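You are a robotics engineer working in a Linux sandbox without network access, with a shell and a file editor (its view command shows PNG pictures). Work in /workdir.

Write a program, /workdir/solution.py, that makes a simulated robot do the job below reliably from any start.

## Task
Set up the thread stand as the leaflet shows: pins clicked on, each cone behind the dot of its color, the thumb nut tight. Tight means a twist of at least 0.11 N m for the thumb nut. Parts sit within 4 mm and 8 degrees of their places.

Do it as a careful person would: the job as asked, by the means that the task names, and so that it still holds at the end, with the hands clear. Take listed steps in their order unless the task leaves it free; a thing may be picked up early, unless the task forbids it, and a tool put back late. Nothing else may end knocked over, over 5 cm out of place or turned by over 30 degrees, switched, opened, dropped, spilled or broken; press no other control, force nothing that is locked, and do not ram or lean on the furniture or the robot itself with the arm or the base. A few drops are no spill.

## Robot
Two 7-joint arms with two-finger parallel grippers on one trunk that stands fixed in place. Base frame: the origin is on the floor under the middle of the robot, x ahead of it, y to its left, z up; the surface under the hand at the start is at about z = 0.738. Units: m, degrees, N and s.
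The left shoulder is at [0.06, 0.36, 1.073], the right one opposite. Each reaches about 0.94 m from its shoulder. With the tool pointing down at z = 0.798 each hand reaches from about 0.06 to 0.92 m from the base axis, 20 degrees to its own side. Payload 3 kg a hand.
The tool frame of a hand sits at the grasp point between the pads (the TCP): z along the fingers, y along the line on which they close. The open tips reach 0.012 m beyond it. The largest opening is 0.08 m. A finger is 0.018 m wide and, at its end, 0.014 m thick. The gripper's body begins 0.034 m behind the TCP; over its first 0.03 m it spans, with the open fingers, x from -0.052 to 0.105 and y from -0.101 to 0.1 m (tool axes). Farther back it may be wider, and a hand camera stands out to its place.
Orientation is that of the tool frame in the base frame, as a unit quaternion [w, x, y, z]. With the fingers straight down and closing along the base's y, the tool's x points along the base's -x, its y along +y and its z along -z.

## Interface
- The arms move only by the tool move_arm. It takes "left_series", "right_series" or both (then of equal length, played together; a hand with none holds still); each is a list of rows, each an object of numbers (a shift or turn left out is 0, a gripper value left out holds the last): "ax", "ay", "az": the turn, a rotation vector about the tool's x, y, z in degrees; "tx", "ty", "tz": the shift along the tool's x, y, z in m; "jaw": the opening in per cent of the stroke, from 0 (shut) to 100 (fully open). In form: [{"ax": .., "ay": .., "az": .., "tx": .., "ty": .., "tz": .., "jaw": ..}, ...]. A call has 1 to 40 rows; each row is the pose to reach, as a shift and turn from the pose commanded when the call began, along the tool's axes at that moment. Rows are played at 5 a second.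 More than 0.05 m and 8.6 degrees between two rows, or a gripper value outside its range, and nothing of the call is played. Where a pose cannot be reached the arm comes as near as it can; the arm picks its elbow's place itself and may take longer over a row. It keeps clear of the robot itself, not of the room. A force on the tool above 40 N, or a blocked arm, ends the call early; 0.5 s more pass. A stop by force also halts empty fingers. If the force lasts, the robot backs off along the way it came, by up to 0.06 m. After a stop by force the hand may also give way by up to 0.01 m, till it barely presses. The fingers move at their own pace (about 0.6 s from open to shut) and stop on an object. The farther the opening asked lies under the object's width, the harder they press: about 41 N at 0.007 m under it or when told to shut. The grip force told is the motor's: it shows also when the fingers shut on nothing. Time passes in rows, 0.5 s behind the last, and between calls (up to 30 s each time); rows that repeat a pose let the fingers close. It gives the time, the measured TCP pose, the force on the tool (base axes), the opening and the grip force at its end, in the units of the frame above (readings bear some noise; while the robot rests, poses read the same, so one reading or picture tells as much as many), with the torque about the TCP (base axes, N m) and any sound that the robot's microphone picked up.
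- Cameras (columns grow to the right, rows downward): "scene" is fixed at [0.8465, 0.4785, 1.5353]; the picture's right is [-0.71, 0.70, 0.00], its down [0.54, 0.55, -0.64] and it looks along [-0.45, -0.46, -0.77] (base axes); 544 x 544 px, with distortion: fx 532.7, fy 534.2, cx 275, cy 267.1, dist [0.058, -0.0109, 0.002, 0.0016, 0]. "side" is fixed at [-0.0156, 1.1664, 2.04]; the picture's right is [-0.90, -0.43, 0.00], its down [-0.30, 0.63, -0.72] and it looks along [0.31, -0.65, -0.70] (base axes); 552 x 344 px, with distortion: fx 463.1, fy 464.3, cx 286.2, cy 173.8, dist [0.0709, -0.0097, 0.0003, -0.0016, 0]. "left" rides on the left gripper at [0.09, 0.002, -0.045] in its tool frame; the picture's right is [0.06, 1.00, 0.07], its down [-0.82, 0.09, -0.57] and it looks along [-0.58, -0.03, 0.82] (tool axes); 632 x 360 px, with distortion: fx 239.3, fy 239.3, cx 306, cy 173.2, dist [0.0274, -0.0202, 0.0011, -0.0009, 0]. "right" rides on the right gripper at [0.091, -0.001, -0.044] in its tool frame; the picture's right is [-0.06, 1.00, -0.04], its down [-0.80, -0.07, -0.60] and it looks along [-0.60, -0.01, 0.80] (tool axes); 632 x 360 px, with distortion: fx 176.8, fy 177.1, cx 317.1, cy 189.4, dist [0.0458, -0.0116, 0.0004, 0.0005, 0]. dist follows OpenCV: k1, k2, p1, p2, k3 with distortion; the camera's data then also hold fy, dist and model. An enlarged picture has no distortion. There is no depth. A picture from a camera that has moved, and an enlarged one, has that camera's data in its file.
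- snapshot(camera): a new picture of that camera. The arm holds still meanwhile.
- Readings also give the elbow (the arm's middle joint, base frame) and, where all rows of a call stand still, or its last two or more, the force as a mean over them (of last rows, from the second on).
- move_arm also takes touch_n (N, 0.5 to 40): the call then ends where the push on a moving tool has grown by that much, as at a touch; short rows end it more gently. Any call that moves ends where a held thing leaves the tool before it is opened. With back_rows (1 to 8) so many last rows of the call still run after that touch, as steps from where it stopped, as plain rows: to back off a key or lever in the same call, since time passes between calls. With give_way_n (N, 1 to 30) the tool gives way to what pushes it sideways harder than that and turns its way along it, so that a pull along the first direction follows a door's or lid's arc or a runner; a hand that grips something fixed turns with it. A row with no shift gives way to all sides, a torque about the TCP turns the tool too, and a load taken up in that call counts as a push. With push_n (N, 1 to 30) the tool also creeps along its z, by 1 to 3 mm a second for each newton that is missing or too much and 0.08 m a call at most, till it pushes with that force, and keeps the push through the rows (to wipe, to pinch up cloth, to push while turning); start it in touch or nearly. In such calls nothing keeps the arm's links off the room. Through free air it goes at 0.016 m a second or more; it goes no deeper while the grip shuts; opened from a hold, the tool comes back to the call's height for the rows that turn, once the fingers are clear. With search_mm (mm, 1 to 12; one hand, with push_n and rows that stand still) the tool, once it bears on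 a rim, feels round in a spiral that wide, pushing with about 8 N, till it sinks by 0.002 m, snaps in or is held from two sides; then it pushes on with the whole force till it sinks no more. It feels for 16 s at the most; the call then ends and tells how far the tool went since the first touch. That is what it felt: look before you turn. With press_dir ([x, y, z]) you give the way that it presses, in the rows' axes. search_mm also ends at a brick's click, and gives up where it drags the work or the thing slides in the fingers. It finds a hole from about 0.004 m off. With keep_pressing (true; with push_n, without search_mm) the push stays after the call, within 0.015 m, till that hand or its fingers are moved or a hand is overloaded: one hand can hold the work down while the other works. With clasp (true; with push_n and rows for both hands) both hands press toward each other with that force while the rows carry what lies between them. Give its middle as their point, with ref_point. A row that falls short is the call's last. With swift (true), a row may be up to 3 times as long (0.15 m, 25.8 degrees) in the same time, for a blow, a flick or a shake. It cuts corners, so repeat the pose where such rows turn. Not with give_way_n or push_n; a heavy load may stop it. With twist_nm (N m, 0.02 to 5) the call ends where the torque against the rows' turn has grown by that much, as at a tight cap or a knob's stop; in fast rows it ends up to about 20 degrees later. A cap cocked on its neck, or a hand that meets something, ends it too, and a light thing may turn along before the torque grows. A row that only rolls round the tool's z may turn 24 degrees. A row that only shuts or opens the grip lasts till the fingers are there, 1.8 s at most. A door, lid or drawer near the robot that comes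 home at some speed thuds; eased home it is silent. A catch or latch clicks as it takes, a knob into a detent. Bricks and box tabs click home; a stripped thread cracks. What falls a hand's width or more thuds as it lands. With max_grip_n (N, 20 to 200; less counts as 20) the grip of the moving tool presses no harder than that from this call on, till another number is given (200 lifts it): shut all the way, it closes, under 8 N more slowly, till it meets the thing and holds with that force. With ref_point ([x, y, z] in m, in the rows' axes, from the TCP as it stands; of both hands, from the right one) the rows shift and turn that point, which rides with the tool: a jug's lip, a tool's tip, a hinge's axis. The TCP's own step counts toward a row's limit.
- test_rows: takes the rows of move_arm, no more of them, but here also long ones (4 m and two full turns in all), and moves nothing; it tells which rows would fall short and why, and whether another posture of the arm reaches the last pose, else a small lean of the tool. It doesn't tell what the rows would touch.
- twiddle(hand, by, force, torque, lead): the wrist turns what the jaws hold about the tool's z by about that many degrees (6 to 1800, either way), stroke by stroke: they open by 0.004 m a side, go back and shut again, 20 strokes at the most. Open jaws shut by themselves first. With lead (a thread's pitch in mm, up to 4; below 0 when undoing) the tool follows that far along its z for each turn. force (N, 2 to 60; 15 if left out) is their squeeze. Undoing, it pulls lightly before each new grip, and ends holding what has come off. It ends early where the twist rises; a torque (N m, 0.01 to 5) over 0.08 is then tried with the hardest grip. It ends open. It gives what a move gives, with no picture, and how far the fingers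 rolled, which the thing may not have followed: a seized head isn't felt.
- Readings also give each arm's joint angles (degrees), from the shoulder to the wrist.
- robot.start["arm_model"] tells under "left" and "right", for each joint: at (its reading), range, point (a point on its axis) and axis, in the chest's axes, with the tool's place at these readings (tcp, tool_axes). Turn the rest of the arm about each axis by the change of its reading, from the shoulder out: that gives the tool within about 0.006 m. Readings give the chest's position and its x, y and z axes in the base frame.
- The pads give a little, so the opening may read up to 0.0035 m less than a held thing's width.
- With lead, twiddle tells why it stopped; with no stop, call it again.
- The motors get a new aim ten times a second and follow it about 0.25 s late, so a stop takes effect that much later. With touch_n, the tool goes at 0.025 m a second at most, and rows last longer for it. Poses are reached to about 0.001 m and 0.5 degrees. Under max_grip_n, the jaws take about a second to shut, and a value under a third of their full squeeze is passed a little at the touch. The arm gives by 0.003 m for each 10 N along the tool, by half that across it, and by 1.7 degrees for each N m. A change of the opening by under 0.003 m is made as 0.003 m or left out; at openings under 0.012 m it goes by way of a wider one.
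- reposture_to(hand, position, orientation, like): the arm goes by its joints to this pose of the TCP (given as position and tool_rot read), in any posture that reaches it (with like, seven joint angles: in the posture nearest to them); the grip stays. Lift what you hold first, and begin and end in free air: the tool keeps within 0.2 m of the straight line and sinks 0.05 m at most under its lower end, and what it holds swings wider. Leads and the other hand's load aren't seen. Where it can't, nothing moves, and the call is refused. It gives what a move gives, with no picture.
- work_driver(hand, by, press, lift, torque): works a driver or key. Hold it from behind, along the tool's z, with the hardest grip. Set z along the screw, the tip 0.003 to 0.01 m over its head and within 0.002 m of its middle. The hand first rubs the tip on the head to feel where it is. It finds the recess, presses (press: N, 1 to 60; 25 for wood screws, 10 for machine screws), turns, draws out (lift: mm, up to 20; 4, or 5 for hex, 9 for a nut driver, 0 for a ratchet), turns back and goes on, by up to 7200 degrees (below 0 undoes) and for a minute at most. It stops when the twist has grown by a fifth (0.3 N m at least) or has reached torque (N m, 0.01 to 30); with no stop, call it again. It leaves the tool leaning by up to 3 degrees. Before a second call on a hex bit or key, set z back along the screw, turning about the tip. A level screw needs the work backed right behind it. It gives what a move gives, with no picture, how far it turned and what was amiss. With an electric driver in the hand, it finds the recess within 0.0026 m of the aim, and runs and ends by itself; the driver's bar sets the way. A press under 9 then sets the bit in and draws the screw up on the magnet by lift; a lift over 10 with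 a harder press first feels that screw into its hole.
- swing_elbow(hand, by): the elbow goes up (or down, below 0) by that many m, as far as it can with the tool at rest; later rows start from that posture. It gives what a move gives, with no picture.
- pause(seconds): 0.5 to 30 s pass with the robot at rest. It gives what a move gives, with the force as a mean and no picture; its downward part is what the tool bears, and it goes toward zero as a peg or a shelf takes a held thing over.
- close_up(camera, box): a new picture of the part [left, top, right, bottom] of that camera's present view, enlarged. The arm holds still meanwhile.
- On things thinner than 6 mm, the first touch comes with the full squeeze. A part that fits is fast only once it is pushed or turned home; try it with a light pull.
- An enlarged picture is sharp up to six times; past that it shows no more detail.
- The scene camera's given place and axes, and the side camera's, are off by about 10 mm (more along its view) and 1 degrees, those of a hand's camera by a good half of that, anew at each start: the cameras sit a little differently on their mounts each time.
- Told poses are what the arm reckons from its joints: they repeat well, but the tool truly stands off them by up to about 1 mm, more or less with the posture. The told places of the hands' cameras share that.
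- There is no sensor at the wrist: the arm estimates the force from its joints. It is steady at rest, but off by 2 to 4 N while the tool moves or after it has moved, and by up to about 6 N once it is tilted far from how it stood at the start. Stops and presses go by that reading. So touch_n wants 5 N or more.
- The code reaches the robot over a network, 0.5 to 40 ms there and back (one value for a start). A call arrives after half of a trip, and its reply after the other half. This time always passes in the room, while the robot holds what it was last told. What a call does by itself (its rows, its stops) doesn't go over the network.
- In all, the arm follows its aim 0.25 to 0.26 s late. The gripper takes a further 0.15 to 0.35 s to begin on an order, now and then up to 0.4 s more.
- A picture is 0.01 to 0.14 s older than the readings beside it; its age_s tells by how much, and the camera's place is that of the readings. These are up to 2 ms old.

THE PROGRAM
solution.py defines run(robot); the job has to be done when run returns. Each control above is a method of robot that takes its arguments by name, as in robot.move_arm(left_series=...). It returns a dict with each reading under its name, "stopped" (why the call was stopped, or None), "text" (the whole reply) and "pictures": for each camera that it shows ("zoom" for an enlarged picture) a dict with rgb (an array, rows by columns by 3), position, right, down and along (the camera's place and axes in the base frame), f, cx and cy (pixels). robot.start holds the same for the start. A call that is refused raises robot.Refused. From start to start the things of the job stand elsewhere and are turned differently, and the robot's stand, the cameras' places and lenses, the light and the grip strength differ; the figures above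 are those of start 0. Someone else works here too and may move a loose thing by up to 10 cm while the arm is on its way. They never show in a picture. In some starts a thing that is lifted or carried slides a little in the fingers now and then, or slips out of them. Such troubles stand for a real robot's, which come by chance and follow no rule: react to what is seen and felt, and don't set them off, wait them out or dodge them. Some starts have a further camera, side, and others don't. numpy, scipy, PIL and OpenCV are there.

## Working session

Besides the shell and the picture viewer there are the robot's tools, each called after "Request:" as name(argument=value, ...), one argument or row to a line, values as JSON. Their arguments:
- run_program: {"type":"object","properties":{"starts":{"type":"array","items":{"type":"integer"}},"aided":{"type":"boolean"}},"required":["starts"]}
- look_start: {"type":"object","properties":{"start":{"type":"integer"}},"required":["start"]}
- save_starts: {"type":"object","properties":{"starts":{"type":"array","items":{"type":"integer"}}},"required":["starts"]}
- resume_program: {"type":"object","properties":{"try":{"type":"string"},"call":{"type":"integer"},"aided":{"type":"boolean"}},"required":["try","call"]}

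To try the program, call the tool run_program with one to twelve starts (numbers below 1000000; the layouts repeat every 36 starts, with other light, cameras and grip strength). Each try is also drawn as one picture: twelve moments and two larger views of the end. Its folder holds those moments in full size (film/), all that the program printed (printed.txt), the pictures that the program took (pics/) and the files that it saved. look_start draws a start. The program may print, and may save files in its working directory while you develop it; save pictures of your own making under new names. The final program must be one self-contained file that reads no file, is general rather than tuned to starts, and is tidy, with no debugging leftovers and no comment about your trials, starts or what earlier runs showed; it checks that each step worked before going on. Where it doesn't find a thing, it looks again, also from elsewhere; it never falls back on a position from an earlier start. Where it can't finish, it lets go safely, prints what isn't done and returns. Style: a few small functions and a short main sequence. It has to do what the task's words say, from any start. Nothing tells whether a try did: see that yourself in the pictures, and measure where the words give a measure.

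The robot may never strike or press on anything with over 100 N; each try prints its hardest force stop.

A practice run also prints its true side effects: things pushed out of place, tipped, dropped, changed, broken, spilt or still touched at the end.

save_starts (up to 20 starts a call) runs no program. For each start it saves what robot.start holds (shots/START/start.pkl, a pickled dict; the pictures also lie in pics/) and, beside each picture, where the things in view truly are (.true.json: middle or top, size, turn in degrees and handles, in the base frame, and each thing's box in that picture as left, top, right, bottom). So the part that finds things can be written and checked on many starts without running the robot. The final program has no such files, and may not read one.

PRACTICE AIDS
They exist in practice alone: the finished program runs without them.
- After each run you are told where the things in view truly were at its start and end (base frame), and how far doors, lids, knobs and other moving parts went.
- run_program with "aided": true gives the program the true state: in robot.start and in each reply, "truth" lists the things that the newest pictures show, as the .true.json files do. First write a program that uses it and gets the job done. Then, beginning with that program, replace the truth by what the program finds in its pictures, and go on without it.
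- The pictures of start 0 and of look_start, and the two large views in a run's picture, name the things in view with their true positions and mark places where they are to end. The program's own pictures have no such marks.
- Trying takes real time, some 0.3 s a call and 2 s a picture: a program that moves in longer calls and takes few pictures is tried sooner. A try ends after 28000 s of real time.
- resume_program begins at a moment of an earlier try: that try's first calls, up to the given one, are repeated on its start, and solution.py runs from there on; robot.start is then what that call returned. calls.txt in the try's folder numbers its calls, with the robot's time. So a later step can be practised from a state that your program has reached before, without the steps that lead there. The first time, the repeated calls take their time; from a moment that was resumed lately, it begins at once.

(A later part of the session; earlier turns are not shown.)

```bash
cd /workdir/src; wc -l *.py; cat ../build.sh; cat p1_shapes.py p2_vision.py
```

```text
    5 ed.py
   11 gather.py
  804 lib.py
   42 off.py
  204 p1_shapes.py
  100 p2_vision.py
   63 p2b_search.py
  116 p3_arm.py
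  110 p4_bench.py
  117 p5_find.py
   94 p6_plan.py
   40 sim.py
   12 t1.py
   24 t2.py
   17 t3.py
   15 t4.py
   14 t5.py
    7 t6.py
    7 t7.py
   10 t8.py
   33 wrap.py
 1845 total
#!/bin/bash
# usage: build.sh [extra files…]  → solution.py ; lib.py holds the parts alone
export LC_ALL=C; cd /workdir/src; cat p[0-9]*.py > lib.py; cat lib.py "$@" > ../solution.py; python -m py_compile ../solution.py
"""Sets up the thread stand: pins, holders, cones, masts, guide bar and thumb nut.

Every part is found by fitting the edges of its shape to pictures of the hand cameras.
Lengths are in mm, angles in degrees; a pose is a 4 x 4 matrix in the robot's base frame.
"""
from collections import namedtuple
from functools import cache
from itertools import product

import cv2
import numpy as np
from numpy.linalg import inv, norm
from scipy.optimize import least_squares, linear_sum_assignment
from scipy.spatial.distance import cdist
from scipy.spatial.transform import Rotation

X, Y, Z = np.eye(3)


class Trouble(Exception):
    """A step did not work."""


# ---------------------------------------------------------------- poses

def pose(shift=(0, 0, 0), turn=(0, 0, 0)):
    """The pose, or row of poses, with that shift and rotation vector."""
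    shift, turn = np.broadcast_arrays(shift, turn)
    T = np.zeros(shift.shape[:-1] + (4, 4))
    T[..., :3, :3] = Rotation.from_rotvec(np.array(turn, float), degrees=True).as_matrix()
    T[..., :3, 3], T[..., 3, 3] = shift, 1
    return T


def frame(axes, metres):
    """The pose with these axes and this origin, as the robot tells them."""
    return pose(1000 * np.array(metres), rotvec(np.transpose(axes)))


def rotvec(T):
    return Rotation.from_matrix(T[..., :3, :3]).as_rotvec(degrees=True)


def apply(T, points):
    return points @ T[:3, :3].T + T[:3, 3]


def raised(T, height):
    return pose(height * Z) @ T


def unit(vectors):
    return vectors / np.maximum(norm(vectors, axis=-1, keepdims=True), 1e-9)


def wrap(angle, period=360):
    return (angle + period / 2) % period - period / 2


def swing(a, b):
    """The rotation vector that takes direction a to direction b."""
    axis = np.cross(a, b)
    return unit(axis) * np.degrees(np.arctan2(norm(axis), a @ b))


DOWN = pose(turn=180 * Y)


# ---------------------------------------------------------------- shapes

def solid(z0, z1, r0, r1=None, core=(0, 0), at=(0, 0), rims=(1, 1)):
    """An upright frustum whose section is a rectangle of half sides `core`, grown by r."""
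    return [*at, *core, z0, z1, r0, r0 if r1 is None else r1, *rims]


def box(z0, z1, half_x, half_y, r=1, **more):
    return solid(z0, z1, r, core=(half_x - r, half_y - r), **more)


def line(z, r, **more):
    """A closed line on a level face: a printed ring or the mouth of a hole."""
    return solid(z, z, r, rims=(1, 0), **more)


def gap(shape, points):
    """The signed distance of points from a shape, which is an array of solids."""
    x, y, a, b, z0, z1, r0, r1 = shape[shape[:, 5] > shape[:, 4], :8].T
    dx, dy, z = abs(points[..., :1] - x) - a, abs(points[..., 1:2] - y) - b, points[..., 2:]

    def corner(u, v):
        return np.where((u > 0) & (v > 0), np.sqrt(u * u + v * v), np.maximum(u, v))

    side = corner(dx, dy) - r0 - (r1 - r0) * np.clip((z - z0) / (z1 - z0), 0, 1)
    return corner(side, np.maximum(z0 - z, z - z1)).min(-1)


def rings(shape, count=96):
    """The lower and upper rim of each solid, as polygons."""
    angles = (np.arange(count) + .5) * 2 * np.pi / count
    out, s = np.c_[np.cos(angles), np.sin(angles)], shape[:, None, None]
    level = s[..., :2] + np.sign(out) * s[..., 2:4] + out * shape[:, 6:8, None, None]
    return np.concatenate([level, shape[:, 4:6, None, None].repeat(count, 2)], -1)


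def outline(shape, eye, count):
    """Evenly spread points and tangents on the rims and silhouettes, as seen from eye."""
    here = rings(shape)
    ahead, low, high, rims = np.roll(here, -1, 2), here[:, 0], here[:, 1], shape[:, 8:] > 0
    facing = (np.cross(ahead[:, 0] - low, high - low) * (eye - low)).sum(-1) > 0
    sides = facing != np.roll(facing, 1, 1)
    starts = np.r_[here[rims].reshape(-1, 3), low[sides]]
    ends = np.r_[ahead[rims].reshape(-1, 3), high[sides]]
    run = np.cumsum(norm(ends - starts, axis=1))
    marks = (np.arange(count) + .5) * run[-1] / count
    k = np.searchsorted(run, marks)
    tangents = unit(ends - starts)[k]
    return ends[k] - tangents * (run[k] - marks)[:, None], tangents


def skin(shape, step):
    """Points on the surface, about a step apart."""
    corners = rings(shape).reshape(-1, 3)
    spans = [slice(a - 1, b + step, step) for a, b in zip(corners.min(0), corners.max(0))]
    points = np.mgrid[spans].reshape(3, -1).T
    points = points[abs(gap(shape, points) - step / 2) <= step / 2]
    away = gap(shape, points)[:, None]
    return points - away * unit(gap(shape, points[:, None] + .01 * np.eye(3)) - away)


class Kind:
    """A sort of thing. Its z axis points up where it is mounted.

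    turns: in how many ways round it fits; rests: the tilts at which it may lie;
    grips: (x, z, width) of the places to hold it by.
    """

    def __init__(self, name, solids, turns=24, rests=(0,), grips=()):
        self.name, self.shape = name, np.array(solids, float)
        self.turns, self.rests, self.grips = turns, rests, grips
        self.corners = rings(self.shape, 16).reshape(-1, 3)
        self.middle = (self.corners.min(0) + self.corners.max(0)) / 2
        self.radius = norm(self.corners - self.middle, axis=1).max()
        self.skin = skin(self.shape, 5 + self.radius / 25)


class Thing:
    def __init__(self, kind, T=None):
        self.kind, self.T = kind, T
        self.colour = self.seat = None
        self.support = 0

    @property
    def middle(self):
        return apply(self.T, self.kind.middle)

    @property
    def corners(self):
        return apply(self.T, self.kind.corners)


STUDS = [(x, -18) for x in (-99, -33, 33, 99)]
DOTS = [(x, -50) for x, _ in STUDS]
SOCKET = (0, 44)
PLATE = 18

BASE = Kind('base', [
    box(-16, -3, 137, 62, 14), solid(-3, 0, 14, 11, core=(123, 48), rims=(0, 1)),
    box(0, 22, 13, 13, 3, at=SOCKET), line(22, 1, core=(6.5, 6.5), at=SOCKET),
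    *[line(0, r, at=dot) for dot in DOTS for r in (5.9, 7.5)],
    *[solid(0, 6.9, 5, at=stud) for stud in STUDS],
    *[solid(6.9, 8, 5, 3.9, at=stud, rims=(0, 1)) for stud in STUDS]], turns=1)
PIN = Kind('pin', [solid(0, 13, 13), solid(13, 78.5, 4), solid(78.5, 80, 4, 2.5, rims=(0, 1))],
           rests=(0, 97), grips=[(0, 62, 8), (0, 70, 8), (0, 52, 8)])
HOLDER = Kind('holder', [solid(0, 3.5, 18.8), solid(3.5, 38, 13.3, 10.2), line(38, 4.5)],
              rests=(0, 15, 104), grips=[(0, 32, 22)])
CONE = Kind('cone', [solid(0, 2, 23, rims=(1, 0)), solid(2, 68, 24.2, 17.5), solid(68, 77, 10.8),
                     line(77, 7.6)], rests=(0, 96), grips=[(0, 60, 38)])
LOWER = Kind('lower mast', [box(0, 20, 6, 6), box(20, 110, 10, 10, 2), line(110, 1, core=(6.5, 6.5))],
             turns=4, rests=(0, 90), grips=[(0, 92, 20)])
UPPER = Kind('upper mast', [box(0, 20, 6, 6), box(20, 104, 8.5, 8.5, 1.5), box(104, 112, 6, 6),
                            solid(112, 125, 3)], turns=4, rests=(0, 90), grips=[(0, 96, 17)])
BAR = Kind('guide bar', [
    *[box(1, 8.3, 52.5, 8, 1.5, at=(x, 0)) for x in (-62.5, 62.5)],
    box(0, 9.5, 12, 12, 2), line(9.5, .5, core=(6.5, 6.5)),
    *[line(8.3, r, at=(x, 0)) for x, _ in STUDS for r in (3, 5)]],
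    turns=2, grips=[(0, 5, 24)] + [(x, 5, 16) for x in (-50, 50, -84, 84)])
NUT = Kind('thumb nut', [solid(0, 15.5, 13.8), solid(15.5, 16.5, 13.8, 12.8, rims=(0, 1))],
           grips=[(0, 15, 27)])
BLOCK = Kind('block', [box(-1, 19, 18, 18, 1.5)], turns=4)
LEAFLET = Kind('leaflet', [box(0, 302, 1.5, 213)], turns=1, rests=(30,))


@cache
def hand(opening):
    """The gripper with its camera and wrist, in the tool frame."""
    fingers = [box(z0, z1, half_x, half_y, at=(0, side * (opening / 2 + out)))
               for side in (-1, 1)
               for z0, z1, half_x, half_y, out in ((-8, 12, 9, 7, 7), (-20, -8, 10, 11, 13), (-34, -20, 11, 12, 20))]
    return np.array(fingers + [
        solid(-93, -34, 16, 12, core=(10, 91)), box(-88, -42, 18, 23, at=(-37, 0)),
        box(-89, -47, 21, 19, at=(90, 0)), box(-100, -65, 30, 10, at=(50, 0)),
        solid(-260, -90, 50), box(-148, -107, 30, 30, 15, at=(0, 65))])


# ---------------------------------------------------------------- seeing

class View:
    """An enlarged picture, the pose of its camera, and the hand that stands before it."""

    def __init__(self, picture, camera, own_hand):
        self.rgb = cv2.GaussianBlur(picture['rgb'], (0, 0), .7)
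        self.lens = np.array([[picture['f'], 0, picture['cx']], [0, picture['f'], picture['cy']], Z])
        self.camera, self.own_hand = camera, own_hand

    def pixels(self, points):
        seen = apply(self.lens @ inv(self.camera)[:3], points)
        return (seen[..., :2] / np.maximum(seen[..., 2:], 1)).astype('f4')

    def shades(self, points):
        """The logarithm of the colour at a grid of points."""
        rgb = cv2.remap(self.rgb, self.pixels(points), None, cv2.INTER_LINEAR, borderMode=cv2.BORDER_REPLICATE)
        return np.log(rgb + np.float32(40))

    def shows(self, points, bodies):
        """Which points lie in the picture, hidden by none of the (pose, shape) bodies."""
        pixels = self.pixels(points)
        inside = ((pixels > 3) & (pixels < np.array(self.rgb.shape[1::-1]) - 4)).all(1)
        inside[inside] = in_sight(points[inside], self.camera[:3, 3], [self.own_hand, *bodies])
        return inside


def in_sight(points, eye, bodies):
    """Which points have a free line to the eye."""
    free = np.ones(len(points), bool)
    shares = np.r_[np.geomspace(.002, .1, 12), np.arange(.13, .9, .03)]
    rays = points[:, None] + (eye - points)[:, None] * shares[:, None]
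    for T, shape in bodies:
        local, corners = apply(inv(T), rays), rings(shape, 16).reshape(-1, 3)
        near = ((local > corners.min(0)) & (local < corners.max(0))).all(-1)
        free[np.nonzero(near)[0][gap(shape, local[near]) < -.1]] = False
    return free


def edges(view, thing, bodies, reach):
    """The thing's visible outline: points, normals, and offsets and strengths of edges beside them."""
    eye = view.camera[:3, 3]
    points, tangents = outline(thing.kind.shape, apply(inv(thing.T), eye), int(100 + 3 * thing.kind.radius))
    points, tangents = apply(thing.T, points), tangents @ thing.T[:3, :3].T
    seen = view.shows(points, [(thing.T, thing.kind.shape), *bodies])
    if not seen.any():
        return None
    points, rays = points[seen], unit(eye - points[seen])
    normals = unit(np.cross(tangents[seen], rays))
    step = max(np.median((points - eye) @ view.camera[:3, 2]) / view.lens[0, 0], reach / 25)
    count = int(reach / step) + 4
    offsets = step * np.arange(-count, count + 1)
    grid = points[:, None] + normals[:, None] * offsets[:, None]
    a, b, c = (view.shades(grid + k * step * np.cross(normals, rays)[:, None]) for k in (-1.5, 0, 1.5))
    mean = (a + b + c) / 3
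    across, along = norm(mean[:, 2:] - mean[:, :-2], axis=2), norm(c - a, axis=2)[:, 2:-2]
    before, peak, after = across[:, :-2], across[:, 1:-1], across[:, 2:]
    strength = (peak > before) * (peak >= after) * (along < .7 * peak) * peak ** 2 / (peak ** 2 + .07 ** 2)
    place = offsets[2:-2] + step * np.clip((after - before) / np.maximum(2 * peak - before - after, 1e-6), -1, 1) / 2
    best = np.argsort(-strength, 1)[:, :5]
    return points, normals, np.take_along_axis(place, best, 1), np.take_along_axis(strength, best, 1)


def settle(slopes, offsets, strength, starts, home, spread, blurs):
    """From each start, slides the outline onto the edges; gives the best motion and its support."""
    motions, stiffness = starts, len(slopes) / 200 / spread ** 2
    for blur in blurs:
        pull = strength * np.exp(-.5 * ((offsets - (motions @ slopes.T)[..., None]) / blur) ** 2)
        aims, weights = offsets[np.arange(len(slopes)), pull.argmax(2)], pull.max(2)
        weighted = slopes.T * weights[:, None]
        motions = np.linalg.solve(weighted @ slopes + np.diag(stiffness),
                                  weighted @ aims[..., None] + (stiffness * home)[:, None])[..., 0]
    best = (weights.mean(1) - .003 * (((motions - home) / spread) ** 2).sum(1)).argmax()
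    return motions[best], weights[best].sum() / max(len(slopes), 60)


def fit(thing, views, bodies, spread, blur=.5, about=None):
    """Moves the thing to where the views show it; gives the share of its outline that was found.

    spread: how far it may be off, as shifts and turns in the frame `about` (level, if left out).
    """
    about = pose(thing.middle) if about is None else about
    spread, moved, dice = np.array(spread, float), np.zeros(6), np.random.default_rng(0)
    for share, tries in ((1, 12), (.4, 6), (.1, 1)):
        reach = 3 * blur + 2.5 * share * spread[:3].max()
        found = [e for e in (edges(view, thing, bodies, reach) for view in views) if e]
        if not found:
            thing.support = 0
            break
        points, normals, offsets, strength = map(np.concatenate, zip(*found))
        normals = normals @ about[:3, :3]
        slopes = np.c_[normals, np.radians(np.cross(apply(inv(about), points), normals))]
        starts = np.r_[np.zeros((1, 6)), dice.normal(size=(tries - 1, 6)) * spread * share]
        blurs = np.geomspace(reach / 3, blur, 8)
        motion, thing.support = settle(slopes, offsets, strength, starts, -moved, spread, blurs)
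        thing.T = about @ pose(motion[:3], motion[3:]) @ inv(about) @ thing.T
        moved += motion
    return thing.support
```

```bash
cd /workdir/src; cat p2b_search.py p3_arm.py
```

```text
class Relief:
    """The edges in several views, laid on level planes, to search the table for a shape."""

    def __init__(self, views, area, cell):
        self.cell, self.size = cell, (1120 // cell, 720 // cell)
        self.grid = area @ np.diag([self.cell, self.cell, 1, 1]) @ pose([-self.size[0] / 2, -self.size[1] / 2, 0])
        self.maps = [(self.edge_map(view), apply(inv(self.grid), view.camera[:3, 3])) for view in views]
        self.layers = {}

    def edge_map(self, view):
        """For each cell of the table: the edge's doubled direction, and whether the view shows it."""
        fine = self.grid @ np.diag([.5, .5, 1, 1]) @ pose([-.5, -.5, 0])
        warp = inv((view.lens @ (inv(view.camera) @ fine)[:3])[:, [0, 1, 3]]), (2 * self.size[0], 2 * self.size[1])
        shades = cv2.warpPerspective(np.log(view.rgb + np.float32(40)), *warp)
        shown = cv2.erode(cv2.warpPerspective(np.ones(view.rgb.shape[:2], 'u1'), *warp), np.ones((7, 7)))
        slope = ((cv2.Scharr(shades, -1, 1, 0) + 1j * cv2.Scharr(shades, -1, 0, 1)) ** 2).sum(2) * shown
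        slope /= cv2.GaussianBlur(abs(slope), (0, 0), 2) + .6
        field = cv2.GaussianBlur(np.dstack([slope.real, slope.imag, shown]), (0, 0), .8)
        return cv2.resize(field, self.size, interpolation=cv2.INTER_AREA).astype('f2')

    def layer(self, height):
        """The mean of the views' edges, if all that they show were at this height."""
        if height not in self.layers:
            total = 0
            for field, eye in self.maps:
                share = height / eye[2]
                total += cv2.warpAffine(field.astype('f4'), np.c_[np.eye(2) * (1 - share), eye[:2] * share], self.size)
            self.layers[height] = np.pad((total[..., 0] + 1j * total[..., 1]) / (total[..., 2] + 1), 80)
        return self.layers[height]

    def scores(self, points, tangents):
        """How well the outline fits at each cell; its edges must show in every direction."""
        phases = (tangents[:, 1] + 1j * tangents[:, 0]) ** 2
        groups = np.round(np.angle(phases / phases[0]) / np.pi).astype(int) % 2
        sums = np.zeros((2, *self.size[::-1]), 'c8')
        for point, phase, group in zip(points, phases, groups):
            x, y = 80 + np.round(point[:2] / self.cell).astype(int)
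            sums[group] += self.layer(4 * round(point[2] / 4))[y:y + self.size[1], x:x + self.size[0]] * complex(phase)
        return np.sqrt(sums.real.clip(0).prod(0)) / len(points)

    def candidates(self, kind, tilt, height, count):
        """The likeliest poses of a shape that rests at that tilt, that high over the table."""
        rest = pose(turn=tilt * Y) @ pose(-kind.middle)
        rest = raised(rest, height - apply(rest, kind.corners)[:, 2].min())
        eye = apply(inv(rest), 600 * Z)
        points, tangents = outline(kind.shape, eye, 130)
        tangents = tangents @ rest[:3, :3].T
        seen = in_sight(points, eye, [(np.eye(4), kind.shape)]) & (abs(tangents[:, 2]) < .9)
        points, tangents = apply(rest, points[seen]), tangents[seen]
        period = 360 / (1 if tilt else kind.turns)
        yaws = np.arange(0, period, 75 * self.cell / kind.radius if tilt > 30 or period < 360 and kind.turns < 24 or kind.turns == 1 else 30)
        best, which = np.zeros((2, *self.size[::-1]))
        for yaw in yaws:
            turned = pose(turn=yaw * Z)
            score = self.scores(apply(turned, points), apply(turned, tangents))
            which[score > best], best = yaw, np.maximum(best, score)
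        ys, xs = np.nonzero((best == cv2.dilate(best, np.ones((9, 9)))) & (best > 0))
        top = np.argsort(-best[ys, xs])[:count]
        self.last = best[ys, xs][top]
        return [pose(apply(self.grid, np.array([x, y, 0])), which[y, x] * Z + swing(X, unit(self.grid[:3, 0]))) @ rest
                for x, y in zip(xs[top], ys[top])]


# ---------------------------------------------------------------- the arms

def camera_pose(picture):
    return frame([picture[axis] for axis in ('right', 'down', 'along')], picture['position'])


def between(poses, step):
    """The poses after the first, filled up to steps that are short enough for a row."""
    path = []
    for a, b in zip(poses, poses[1:]):
        change = inv(a) @ b
        count = int(max(norm(change[:3, 3]) / step, norm(rotvec(change)) / 7.5)) + 1
        shares = np.arange(1, count + 1)[:, None] / count
        path += list(a @ pose(shares * change[:3, 3], shares * rotvec(change)))
    return path


class Arm:
    """One arm: its readings, its reach, its moves and its camera."""

    def __init__(self, robot, side):
        start, model = robot.start, robot.start['arm_model'][side]
        self.robot, self.side, self.lens = robot, side, start['pictures'][side]
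        self.rest, self.limits = np.array(model['at']), np.transpose(model['range'])
        self.axes, self.pivots = np.array(model['axis']), 1000 * np.array(model['point'])
        self.chest = frame(start['chest axes'], start['chest position'])
        self.tcp = frame(model['tool_axes'], model['tcp'])
        self.shoulder = apply(self.chest, self.pivots[0])
        self.home = pose(self.shoulder + [340, 0, 220]) @ DOWN
        self.load = self.grip = None
        self.read(start)
        self.mount = self.told_mount = inv(self.T) @ camera_pose(self.lens)

    def read(self, reply):
        w, *xyz = reply[self.side + '_tool_rot']
        self.T = frame(Rotation.from_quat([*xyz, w]).as_matrix().T, reply[self.side + '_position'])
        self.joints = np.array(reply[self.side + '_joint angles'])
        self.force = np.array(reply[self.side + '_contact_force'])
        self.opening = 1000 * reply[self.side + '_opening']
        if self.load:
            self.load.T = self.T @ inv(self.grip)
        return reply

    def chain(self, joints):
        """For rows of joint angles: the tool's poses, the joints' axes and their pivots."""
        T, axes, pivots = np.tile(self.chest, (len(joints), 1, 1)), [], []
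        for axis, pivot, turn in zip(self.axes, self.pivots, (joints - self.rest).T):
            T = T @ pose(pivot, turn[:, None] * axis)
            axes.append(T[:, :3, :3] @ axis)
            pivots.append(T[:, :3, 3])
            T = T @ pose(-pivot)
        return T @ self.tcp, np.stack(axes, 1), np.stack(pivots, 1)

    def solve(self, goals):
        """Joint angles for each pose, and how awkward they are (inf: out of reach)."""
        goals, (low, high) = np.array(goals), self.limits
        joints, centre = np.tile(self.rest, (len(goals), 1)), (low[6] + high[6]) / 2
        for turn in range(40):
            T, axes, pivots = self.chain(joints)
            miss = np.c_[(goals - T)[:, :3, 3] / 5, rotvec(goals @ inv(T))]
            J = np.concatenate([np.radians(np.cross(axes, T[:, None, :3, 3] - pivots)) / 5, axes], 2)
            J[:, :6] *= turn > 0
            step = (J @ np.linalg.solve(J.swapaxes(1, 2) @ J + .002 * np.eye(6), miss[..., None]))[..., 0]
            joints += step / np.maximum(abs(step[:, :6]).max(1, keepdims=True) / 15, 1)
            joints[:, 6] = centre + wrap(joints[:, 6] - centre)
            joints[:, :6] = np.clip(joints, low + 6, high - 6)[:, :6]
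            joints[:, 3] = np.maximum(joints[:, 3], STRETCHED)
        room = np.minimum(np.minimum(joints - low, high - joints).min(1), joints[:, 3] - STRETCHED + 6)
        other_hand = norm(pivots - (self.home[:3, 3] + 80 * Z) * [1, -1, 1], axis=2).min(1)
        fine = (norm(miss, axis=1) < .2) & (room > 5) & (other_hand > 280)
        return joints, np.where(fine, 30 / np.maximum(room, 5), np.inf)

    def series(self, path):
        """The argument of move_arm that leads along these poses."""
        changes = inv(self.T) @ np.array(path)
        turns = rotvec(changes)
        for before, turn in zip(turns, turns[1:]):
            if norm(turn - before) > 180:
                turn -= 360 * unit(turn)
        rows = np.c_[changes[:, :3, 3] / 1000, turns].tolist()
        return {self.side + '_series': [dict(zip(('tx', 'ty', 'tz', 'ax', 'ay', 'az'), row)) for row in rows]}

    def can_follow(self, poses):
        return 'fall short' not in self.robot.test_rows(**self.series(poses))['text']

    def move(self, *poses, step=35, **options):
        """Goes straight from pose to pose; tells whether nothing stopped it."""
        path = between([self.T, *poses], step) + [poses[-1]] * 2
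        for first in range(0, len(path), 23):
            if self.read(self.robot.move_arm(**self.series(path[first:first + 23]), **options))['stopped']:
                return False
        return True

    def jaws(self, opening):
        self.read(self.robot.move_arm(**{self.side + '_series': [{'jaw': float(opening / .8)}]}))

    def picture(self, aim, half):
        """An enlarged picture; its middle and half height are given as tangents of the view angle."""
        size = np.array(self.lens['rgb'].shape[1::-1])
        half = size * np.clip(self.lens['f'] * half / size[1], 1 / 12, 1 / 2)
        middle = np.clip(self.lens['f'] * np.array(aim) + [self.lens['cx'], self.lens['cy']], half, size - half)
        reply = self.robot.close_up(camera=self.side, box=np.r_[middle - half, middle + half].tolist())
        self.T = camera_pose(reply['pictures']['zoom']) @ inv(self.told_mount)
        return View(reply['pictures']['zoom'], self.T @ self.mount, (self.T, hand(round(self.opening))[:7]))

    def look(self, points):
        """A picture that takes in these points."""
        seen = apply(inv(self.T @ self.mount), points)
        seen = np.clip(seen[:, :2] / np.maximum(seen[:, 2:], 1), [-1.2, -.7], [1.2, .7])
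        return self.picture((seen.min(0) + seen.max(0)) / 2, (np.ptp(seen, axis=0) / [3.5, 2]).max() + .05)

    def look_around(self):
        return [self.picture(aim, .315) for aim in product((-.55, .55), (-.31, .31))]


STRETCHED = 29
```

```bash
cd /workdir/src; cat p4_bench.py p5_find.py
```

```text
# ---------------------------------------------------------------- the bench

# What goes where on the base: at which height, how much higher it meets its seat, how much higher it is let go.
LEAFLET_STEPS = [(PIN, STUDS, 0, 8, 0), (HOLDER, STUDS, 13, 67, 8), (CONE, STUDS, 17, 63, 1),
                 (LOWER, [SOCKET], 2, 20, 0), (UPPER, [SOCKET], 92, 20, 0),
                 (BAR, [SOCKET], 196, 21, 0), (NUT, [SOCKET], 217, 0, 0)]


class Seat:
    """A place for a part, given in the frame of the thing under it."""

    def __init__(self, kind, under, at=(0, 0, 0), entry=0, drop=0):
        self.kind, self.under, self.at, self.entry, self.drop = kind, under, np.array(at), entry, drop

    @property
    def T(self):
        return self.under.T @ pose(self.at)


class Bench:
    """The arms and all that is known to stand on the table."""

    def __init__(self, robot):
        self.arms = [Arm(robot, side) for side in ('left', 'right')]
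        self.floor, self.ceiling = 745, 1075
        self.things = [Thing(kind) for kind in (BASE, LEAFLET, BLOCK, BLOCK, *[PIN, HOLDER, CONE] * 4,
                                                LOWER, UPPER, BAR, NUT)]
        self.base = self.things[0]
        self.seats = [Seat(kind, self.base, (*spot, z), entry, drop)
                      for kind, spots, z, entry, drop in LEAFLET_STEPS for spot in spots]
        self.workers = []

    def known(self, *but):
        return [thing for thing in self.things if thing.T is not None and thing not in but]

    def bodies(self, *but):
        return [(thing.T, thing.kind.shape) for thing in self.known(*but)]

    def cloud(self, *but):
        return np.concatenate([np.zeros((1, 3))] + [apply(thing.T, thing.kind.skin) for thing in self.known(*but)])


def clearance(shape, T, cloud):
    """How far a shape at that pose keeps from the points, up to 20 mm."""
    local, corners = apply(inv(T), cloud), rings(shape, 16).reshape(-1, 3)
    near = ((local > corners.min(0) - 20) & (local < corners.max(0) + 20)).all(1)
    return gap(shape, local[near]).min(initial=20)


def crossing(arm, goal):
    """Poses from the tool's to the goal; the wrist turns the way round that its joint allows."""
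    lean = swing(arm.T[:3, 2], goal[:3, 2])
    wrist = (arm.solve([goal])[0][0, 6] - arm.joints[6]) * (arm.axes[6] @ arm.tcp[:3, 2])
    roll = wrist + wrap(rotvec(inv(pose(turn=lean) @ arm.T) @ goal)[2] - wrist)
    shift = (goal - arm.T)[:3, 3]
    shares = np.linspace(0, 1, int(max(norm(shift) / 33, np.hypot(norm(lean), roll) / 7.3)) + 2)[:, None]
    return pose(arm.T[:3, 3] + shares * shift, shares * lean) @ pose(turn=rotvec(arm.T)) @ pose(turn=shares * roll * Z)


def travel(bench, arm, goal, *then):
    """Brings the hand to the goal over all that is in the way, in a posture that can go on to `then`."""
    for other in bench.arms:
        if other is not arm and goal is not arm.home and norm(other.T - other.home) > 20:
            travel(bench, other, other.home)
    path, cloud = crossing(arm, goal), bench.cloud(arm.load)
    if len(bench.known()) < len(bench.things):
        path[:, 2, 3] = path[:, 2, 3].clip(bench.ceiling)
    parts = [(hand(round(arm.opening)), np.eye(4))] + ([(arm.load.kind.shape, inv(arm.grip))] if arm.load else [])
    while any(clearance(shape, T @ held, cloud) < 10 for T in between(path, 15)[:-1] for shape, held in parts):
        path[:, 2, 3] = np.maximum(path[:, 2, 3], path[:, 2, 3].min() + 20)
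    if not arm.can_follow([*path[::3], path[-1], goal, *then]):
        print('reposture')
        path = np.array([raised(T, max(bench.ceiling + 30 - T[2, 3], 0)) for T in (arm.T, goal)])
        arm.move(path[0])
        x, y, z, w = Rotation.from_matrix(goal[:3, :3]).as_quat().tolist()
        arm.read(arm.robot.reposture_to(hand=arm.side, position=(path[1, :3, 3] / 1000).tolist(),
                                        orientation=[w, x, y, z], like=arm.solve(path[1:])[0][0].tolist()))
        path = path[1:]
    if not arm.move(*path, goal) or norm(arm.T - goal) > 15:
        raise Trouble(f'the {arm.side} hand was stopped on its way')


def viewpoints(bench, arm, point, count, slant, aside=0):
    """High, unlike poses from which the camera has the point that far aside of its picture's middle."""
    poses = np.array([pose(turn=yaw * Z) @ DOWN @ pose(turn=[roll, pitch, 0]) for yaw, pitch, roll
                      in product(range(0, 360, 30), (-10, 5, 20, 35), (-20, 0, 20))])
    cameras = poses @ arm.mount
    rays = cameras[:, :3, :3] @ unit(Z + aside * X)
    distance = (point[2] - bench.ceiling - cameras[:, 2, 3].clip(30)) / rays[:, 2]
    poses[:, :3, 3] = point - cameras[:, :3, 3] - rays * distance[:, None]
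    usable = np.flatnonzero(arm.solve(poses)[1] < 1.5)
    usable = usable[np.argsort(rays[usable, 2])]
    usable = usable[:max(4 * count, (-rays[usable, 2] > np.cos(np.radians(slant))).sum())]
    traits, chosen = np.c_[rays, .4 * poses[:, :3, 0]], list(usable[:1])
    while len(chosen) < min(count, len(usable)):
        chosen.append(usable[norm(traits[usable, None] - traits[chosen], axis=2).min(1).argmax()])
    return list(poses[chosen])


def tour(bench, arm, poses):
    """Yields at each of the poses that the hand gets to, in an order that spares the wrist."""
    wrists = arm.solve([arm.T, *poses])[0][:, 6]
    for k in np.argsort(wrists[1:] * np.sign(wrists.mean() - wrists[0])):
        try:
            travel(bench, arm, poses[k])
        except arm.robot.Refused:
            continue
        yield


# ---------------------------------------------------------------- finding things

SEEN = .36      # the share of its outline by which a thing counts as seen


def spot_base(arm, near):
    """The base as the camera sees it from where the hand is, and the view; None if it isn't there."""
    relief = Relief([arm.picture((0, 0), .7)], pose(near, 90 * Z), 4)
    for T in relief.candidates(BASE, 0, 2, 5):
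        view = arm.look(apply(T, BASE.corners))
        ways = [Thing(BASE, T @ pose(turn=turn * Z)) for turn in (0, 180)]
        for base in ways:
            fit(base, [view], [], (3, 3, 12, .5, .5, 1.5), .8, pose(T[:3, 3], swing(Z, (view.camera - T)[:3, 3])))
            fit(base, [view], [], (1, 1, 2, 1, 1, 1))
        base = max(ways, key=lambda way: way.support)
        if base.support > SEEN:
            return base, view
    return None


def find_base(bench):
    """Looks down from one place after another until the base shows."""
    for x, out, arm in product((480, 600, 380), (.5, 1.3), bench.arms):
        y = out * arm.shoulder[1]
        for _ in tour(bench, arm, [pose([x, y, bench.ceiling + 100]) @ DOWN @ pose(turn=15 * Y)]):
            if sighting := spot_base(arm, [x + 100, y, bench.floor]):
                bench.base.T = sighting[0].T
                return
    raise Trouble('the base was not found')


def calibrate(bench, arm):
    """Finds how the camera truly sits on the hand, from views of the base; tells whether they agree."""
    first, marks = bench.base.T, BASE.skin[::40]
    stations = [T for aside in (-.6, .6) for T in viewpoints(bench, arm, first[:3, 3], 4, 38, aside)]
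    sightings = [s for _ in tour(bench, arm, stations) if (s := spot_base(arm, first[:3, 3] - PLATE * Z))]
    if len(sightings) < 5:
        return False

    def expected(x, view):
        return inv(view.camera @ pose(x[:3], x[3:6])) @ first @ pose(x[6:9], x[9:])

    def misses(x):
        return 400 * np.ravel([unit(apply(expected(x, view), marks)) - unit(apply(inv(view.camera) @ base.T, marks))
                               for base, view in sightings])

    for _ in range(3):
        best = least_squares(misses, np.zeros(12), loss='soft_l1', f_scale=.3)
        for base, view in sightings:
            base.T = view.camera @ expected(best.x, view)
            fit(base, [view], [], (1, 1, 1, .3, .3, .3))
    if best.fun.std() > .6 or np.percentile([base.support for base, _ in sightings], 25) < SEEN:
        return False
    arm.mount = arm.mount @ pose(best.x[:3], best.x[3:6])
    bench.base.T = upright(first @ pose(best.x[6:9], best.x[9:]))
    bench.floor = bench.base.T[2, 3] - PLATE
    return True


def upright(T, about=(0, 0, 0)):
    """The pose, tipped about a point of its own until its z axis is plumb."""
    return T @ pose(about, swing(Z, T[2, :3])) @ inv(pose(about))


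def refit(bench, thing, views, spread=1.5, blur=.7):
    """Fits a loose thing; tells whether it was seen."""
    turn = 60 * spread / thing.kind.radius
    fit(thing, views, bench.bodies(thing), (spread, spread, 1.5, 2, 2, turn), blur)
    if thing.T[2, 2] > .997 and thing.kind is not BAR:
        thing.T = upright(thing.T, thing.kind.middle)
    return thing.support > SEEN


def colour(views, points, bodies):
    """The middling shade of these points, in the views that show them."""
    return np.median(np.concatenate([view.shades(points[None])[0, view.shows(points, bodies)] for view in views]), 0)


def search(bench, views, area, heights):
    """Finds the things whose place is unknown: the best fits that overlap nothing else."""
    missing, guesses = [thing for thing in bench.things if thing.T is None], []
    fine, coarse = Relief(views, area, 2), Relief(views, area, 4)
    for kind, height in product(dict.fromkeys(thing.kind for thing in missing), heights):
        relief, count = coarse if kind is LEAFLET else fine, 4 + sum(t.kind is kind for t in bench.things)
        for tilt in kind.rests:
            for T in relief.candidates(kind, tilt, height + {BAR: 6, LEAFLET: -3, BASE: 2}.get(kind, 0), count):
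                guess = Thing(kind, T)
                if clearance(kind.shape, T, bench.cloud()) > -6 and refit(bench, guess, views, relief.cell):
                    guesses.append(guess)
    for guess in sorted(guesses, key=lambda guess: -guess.support):
        for thing in missing:
            if thing.T is None and thing.kind is guess.kind and not overlaps(bench, guess):
                thing.T, thing.support = guess.T, guess.support
    bench.guesses = guesses


def overlaps(bench, thing):
    """Whether the thing takes up the room of a known one; only a mast may stand in a block."""
    return any((gap(a.kind.shape, apply(inv(a.T) @ b.T, b.kind.skin)) < 1.5).mean() > .15
               for other in bench.known(thing) if {thing.kind, other.kind} not in ({BLOCK, LOWER}, {BLOCK, UPPER})
               for a, b in ((thing, other), (other, thing)))


def survey(bench):
    """Looks over the whole table, from more and more places, until every thing is found."""
    area = raised(bench.base.T, -PLATE) @ pose(turn=Z * 180 * (bench.base.T[0, 1] < 0))
    for count, slant in ((2, 25), (3, 35), (4, 30)):
        views = []
        for point in apply(area, np.array([(260, 0, 0), (0, -40, 0), (0, 200, 0), (-260, 0, 0)])):
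            arm = min(bench.workers, key=lambda arm: norm(arm.shoulder - point))
            for _ in tour(bench, arm, viewpoints(bench, arm, point, count, slant)):
                views += arm.look_around()
        search(bench, views, area, [0])
        if len(bench.known()) == len(bench.things):
            return
```

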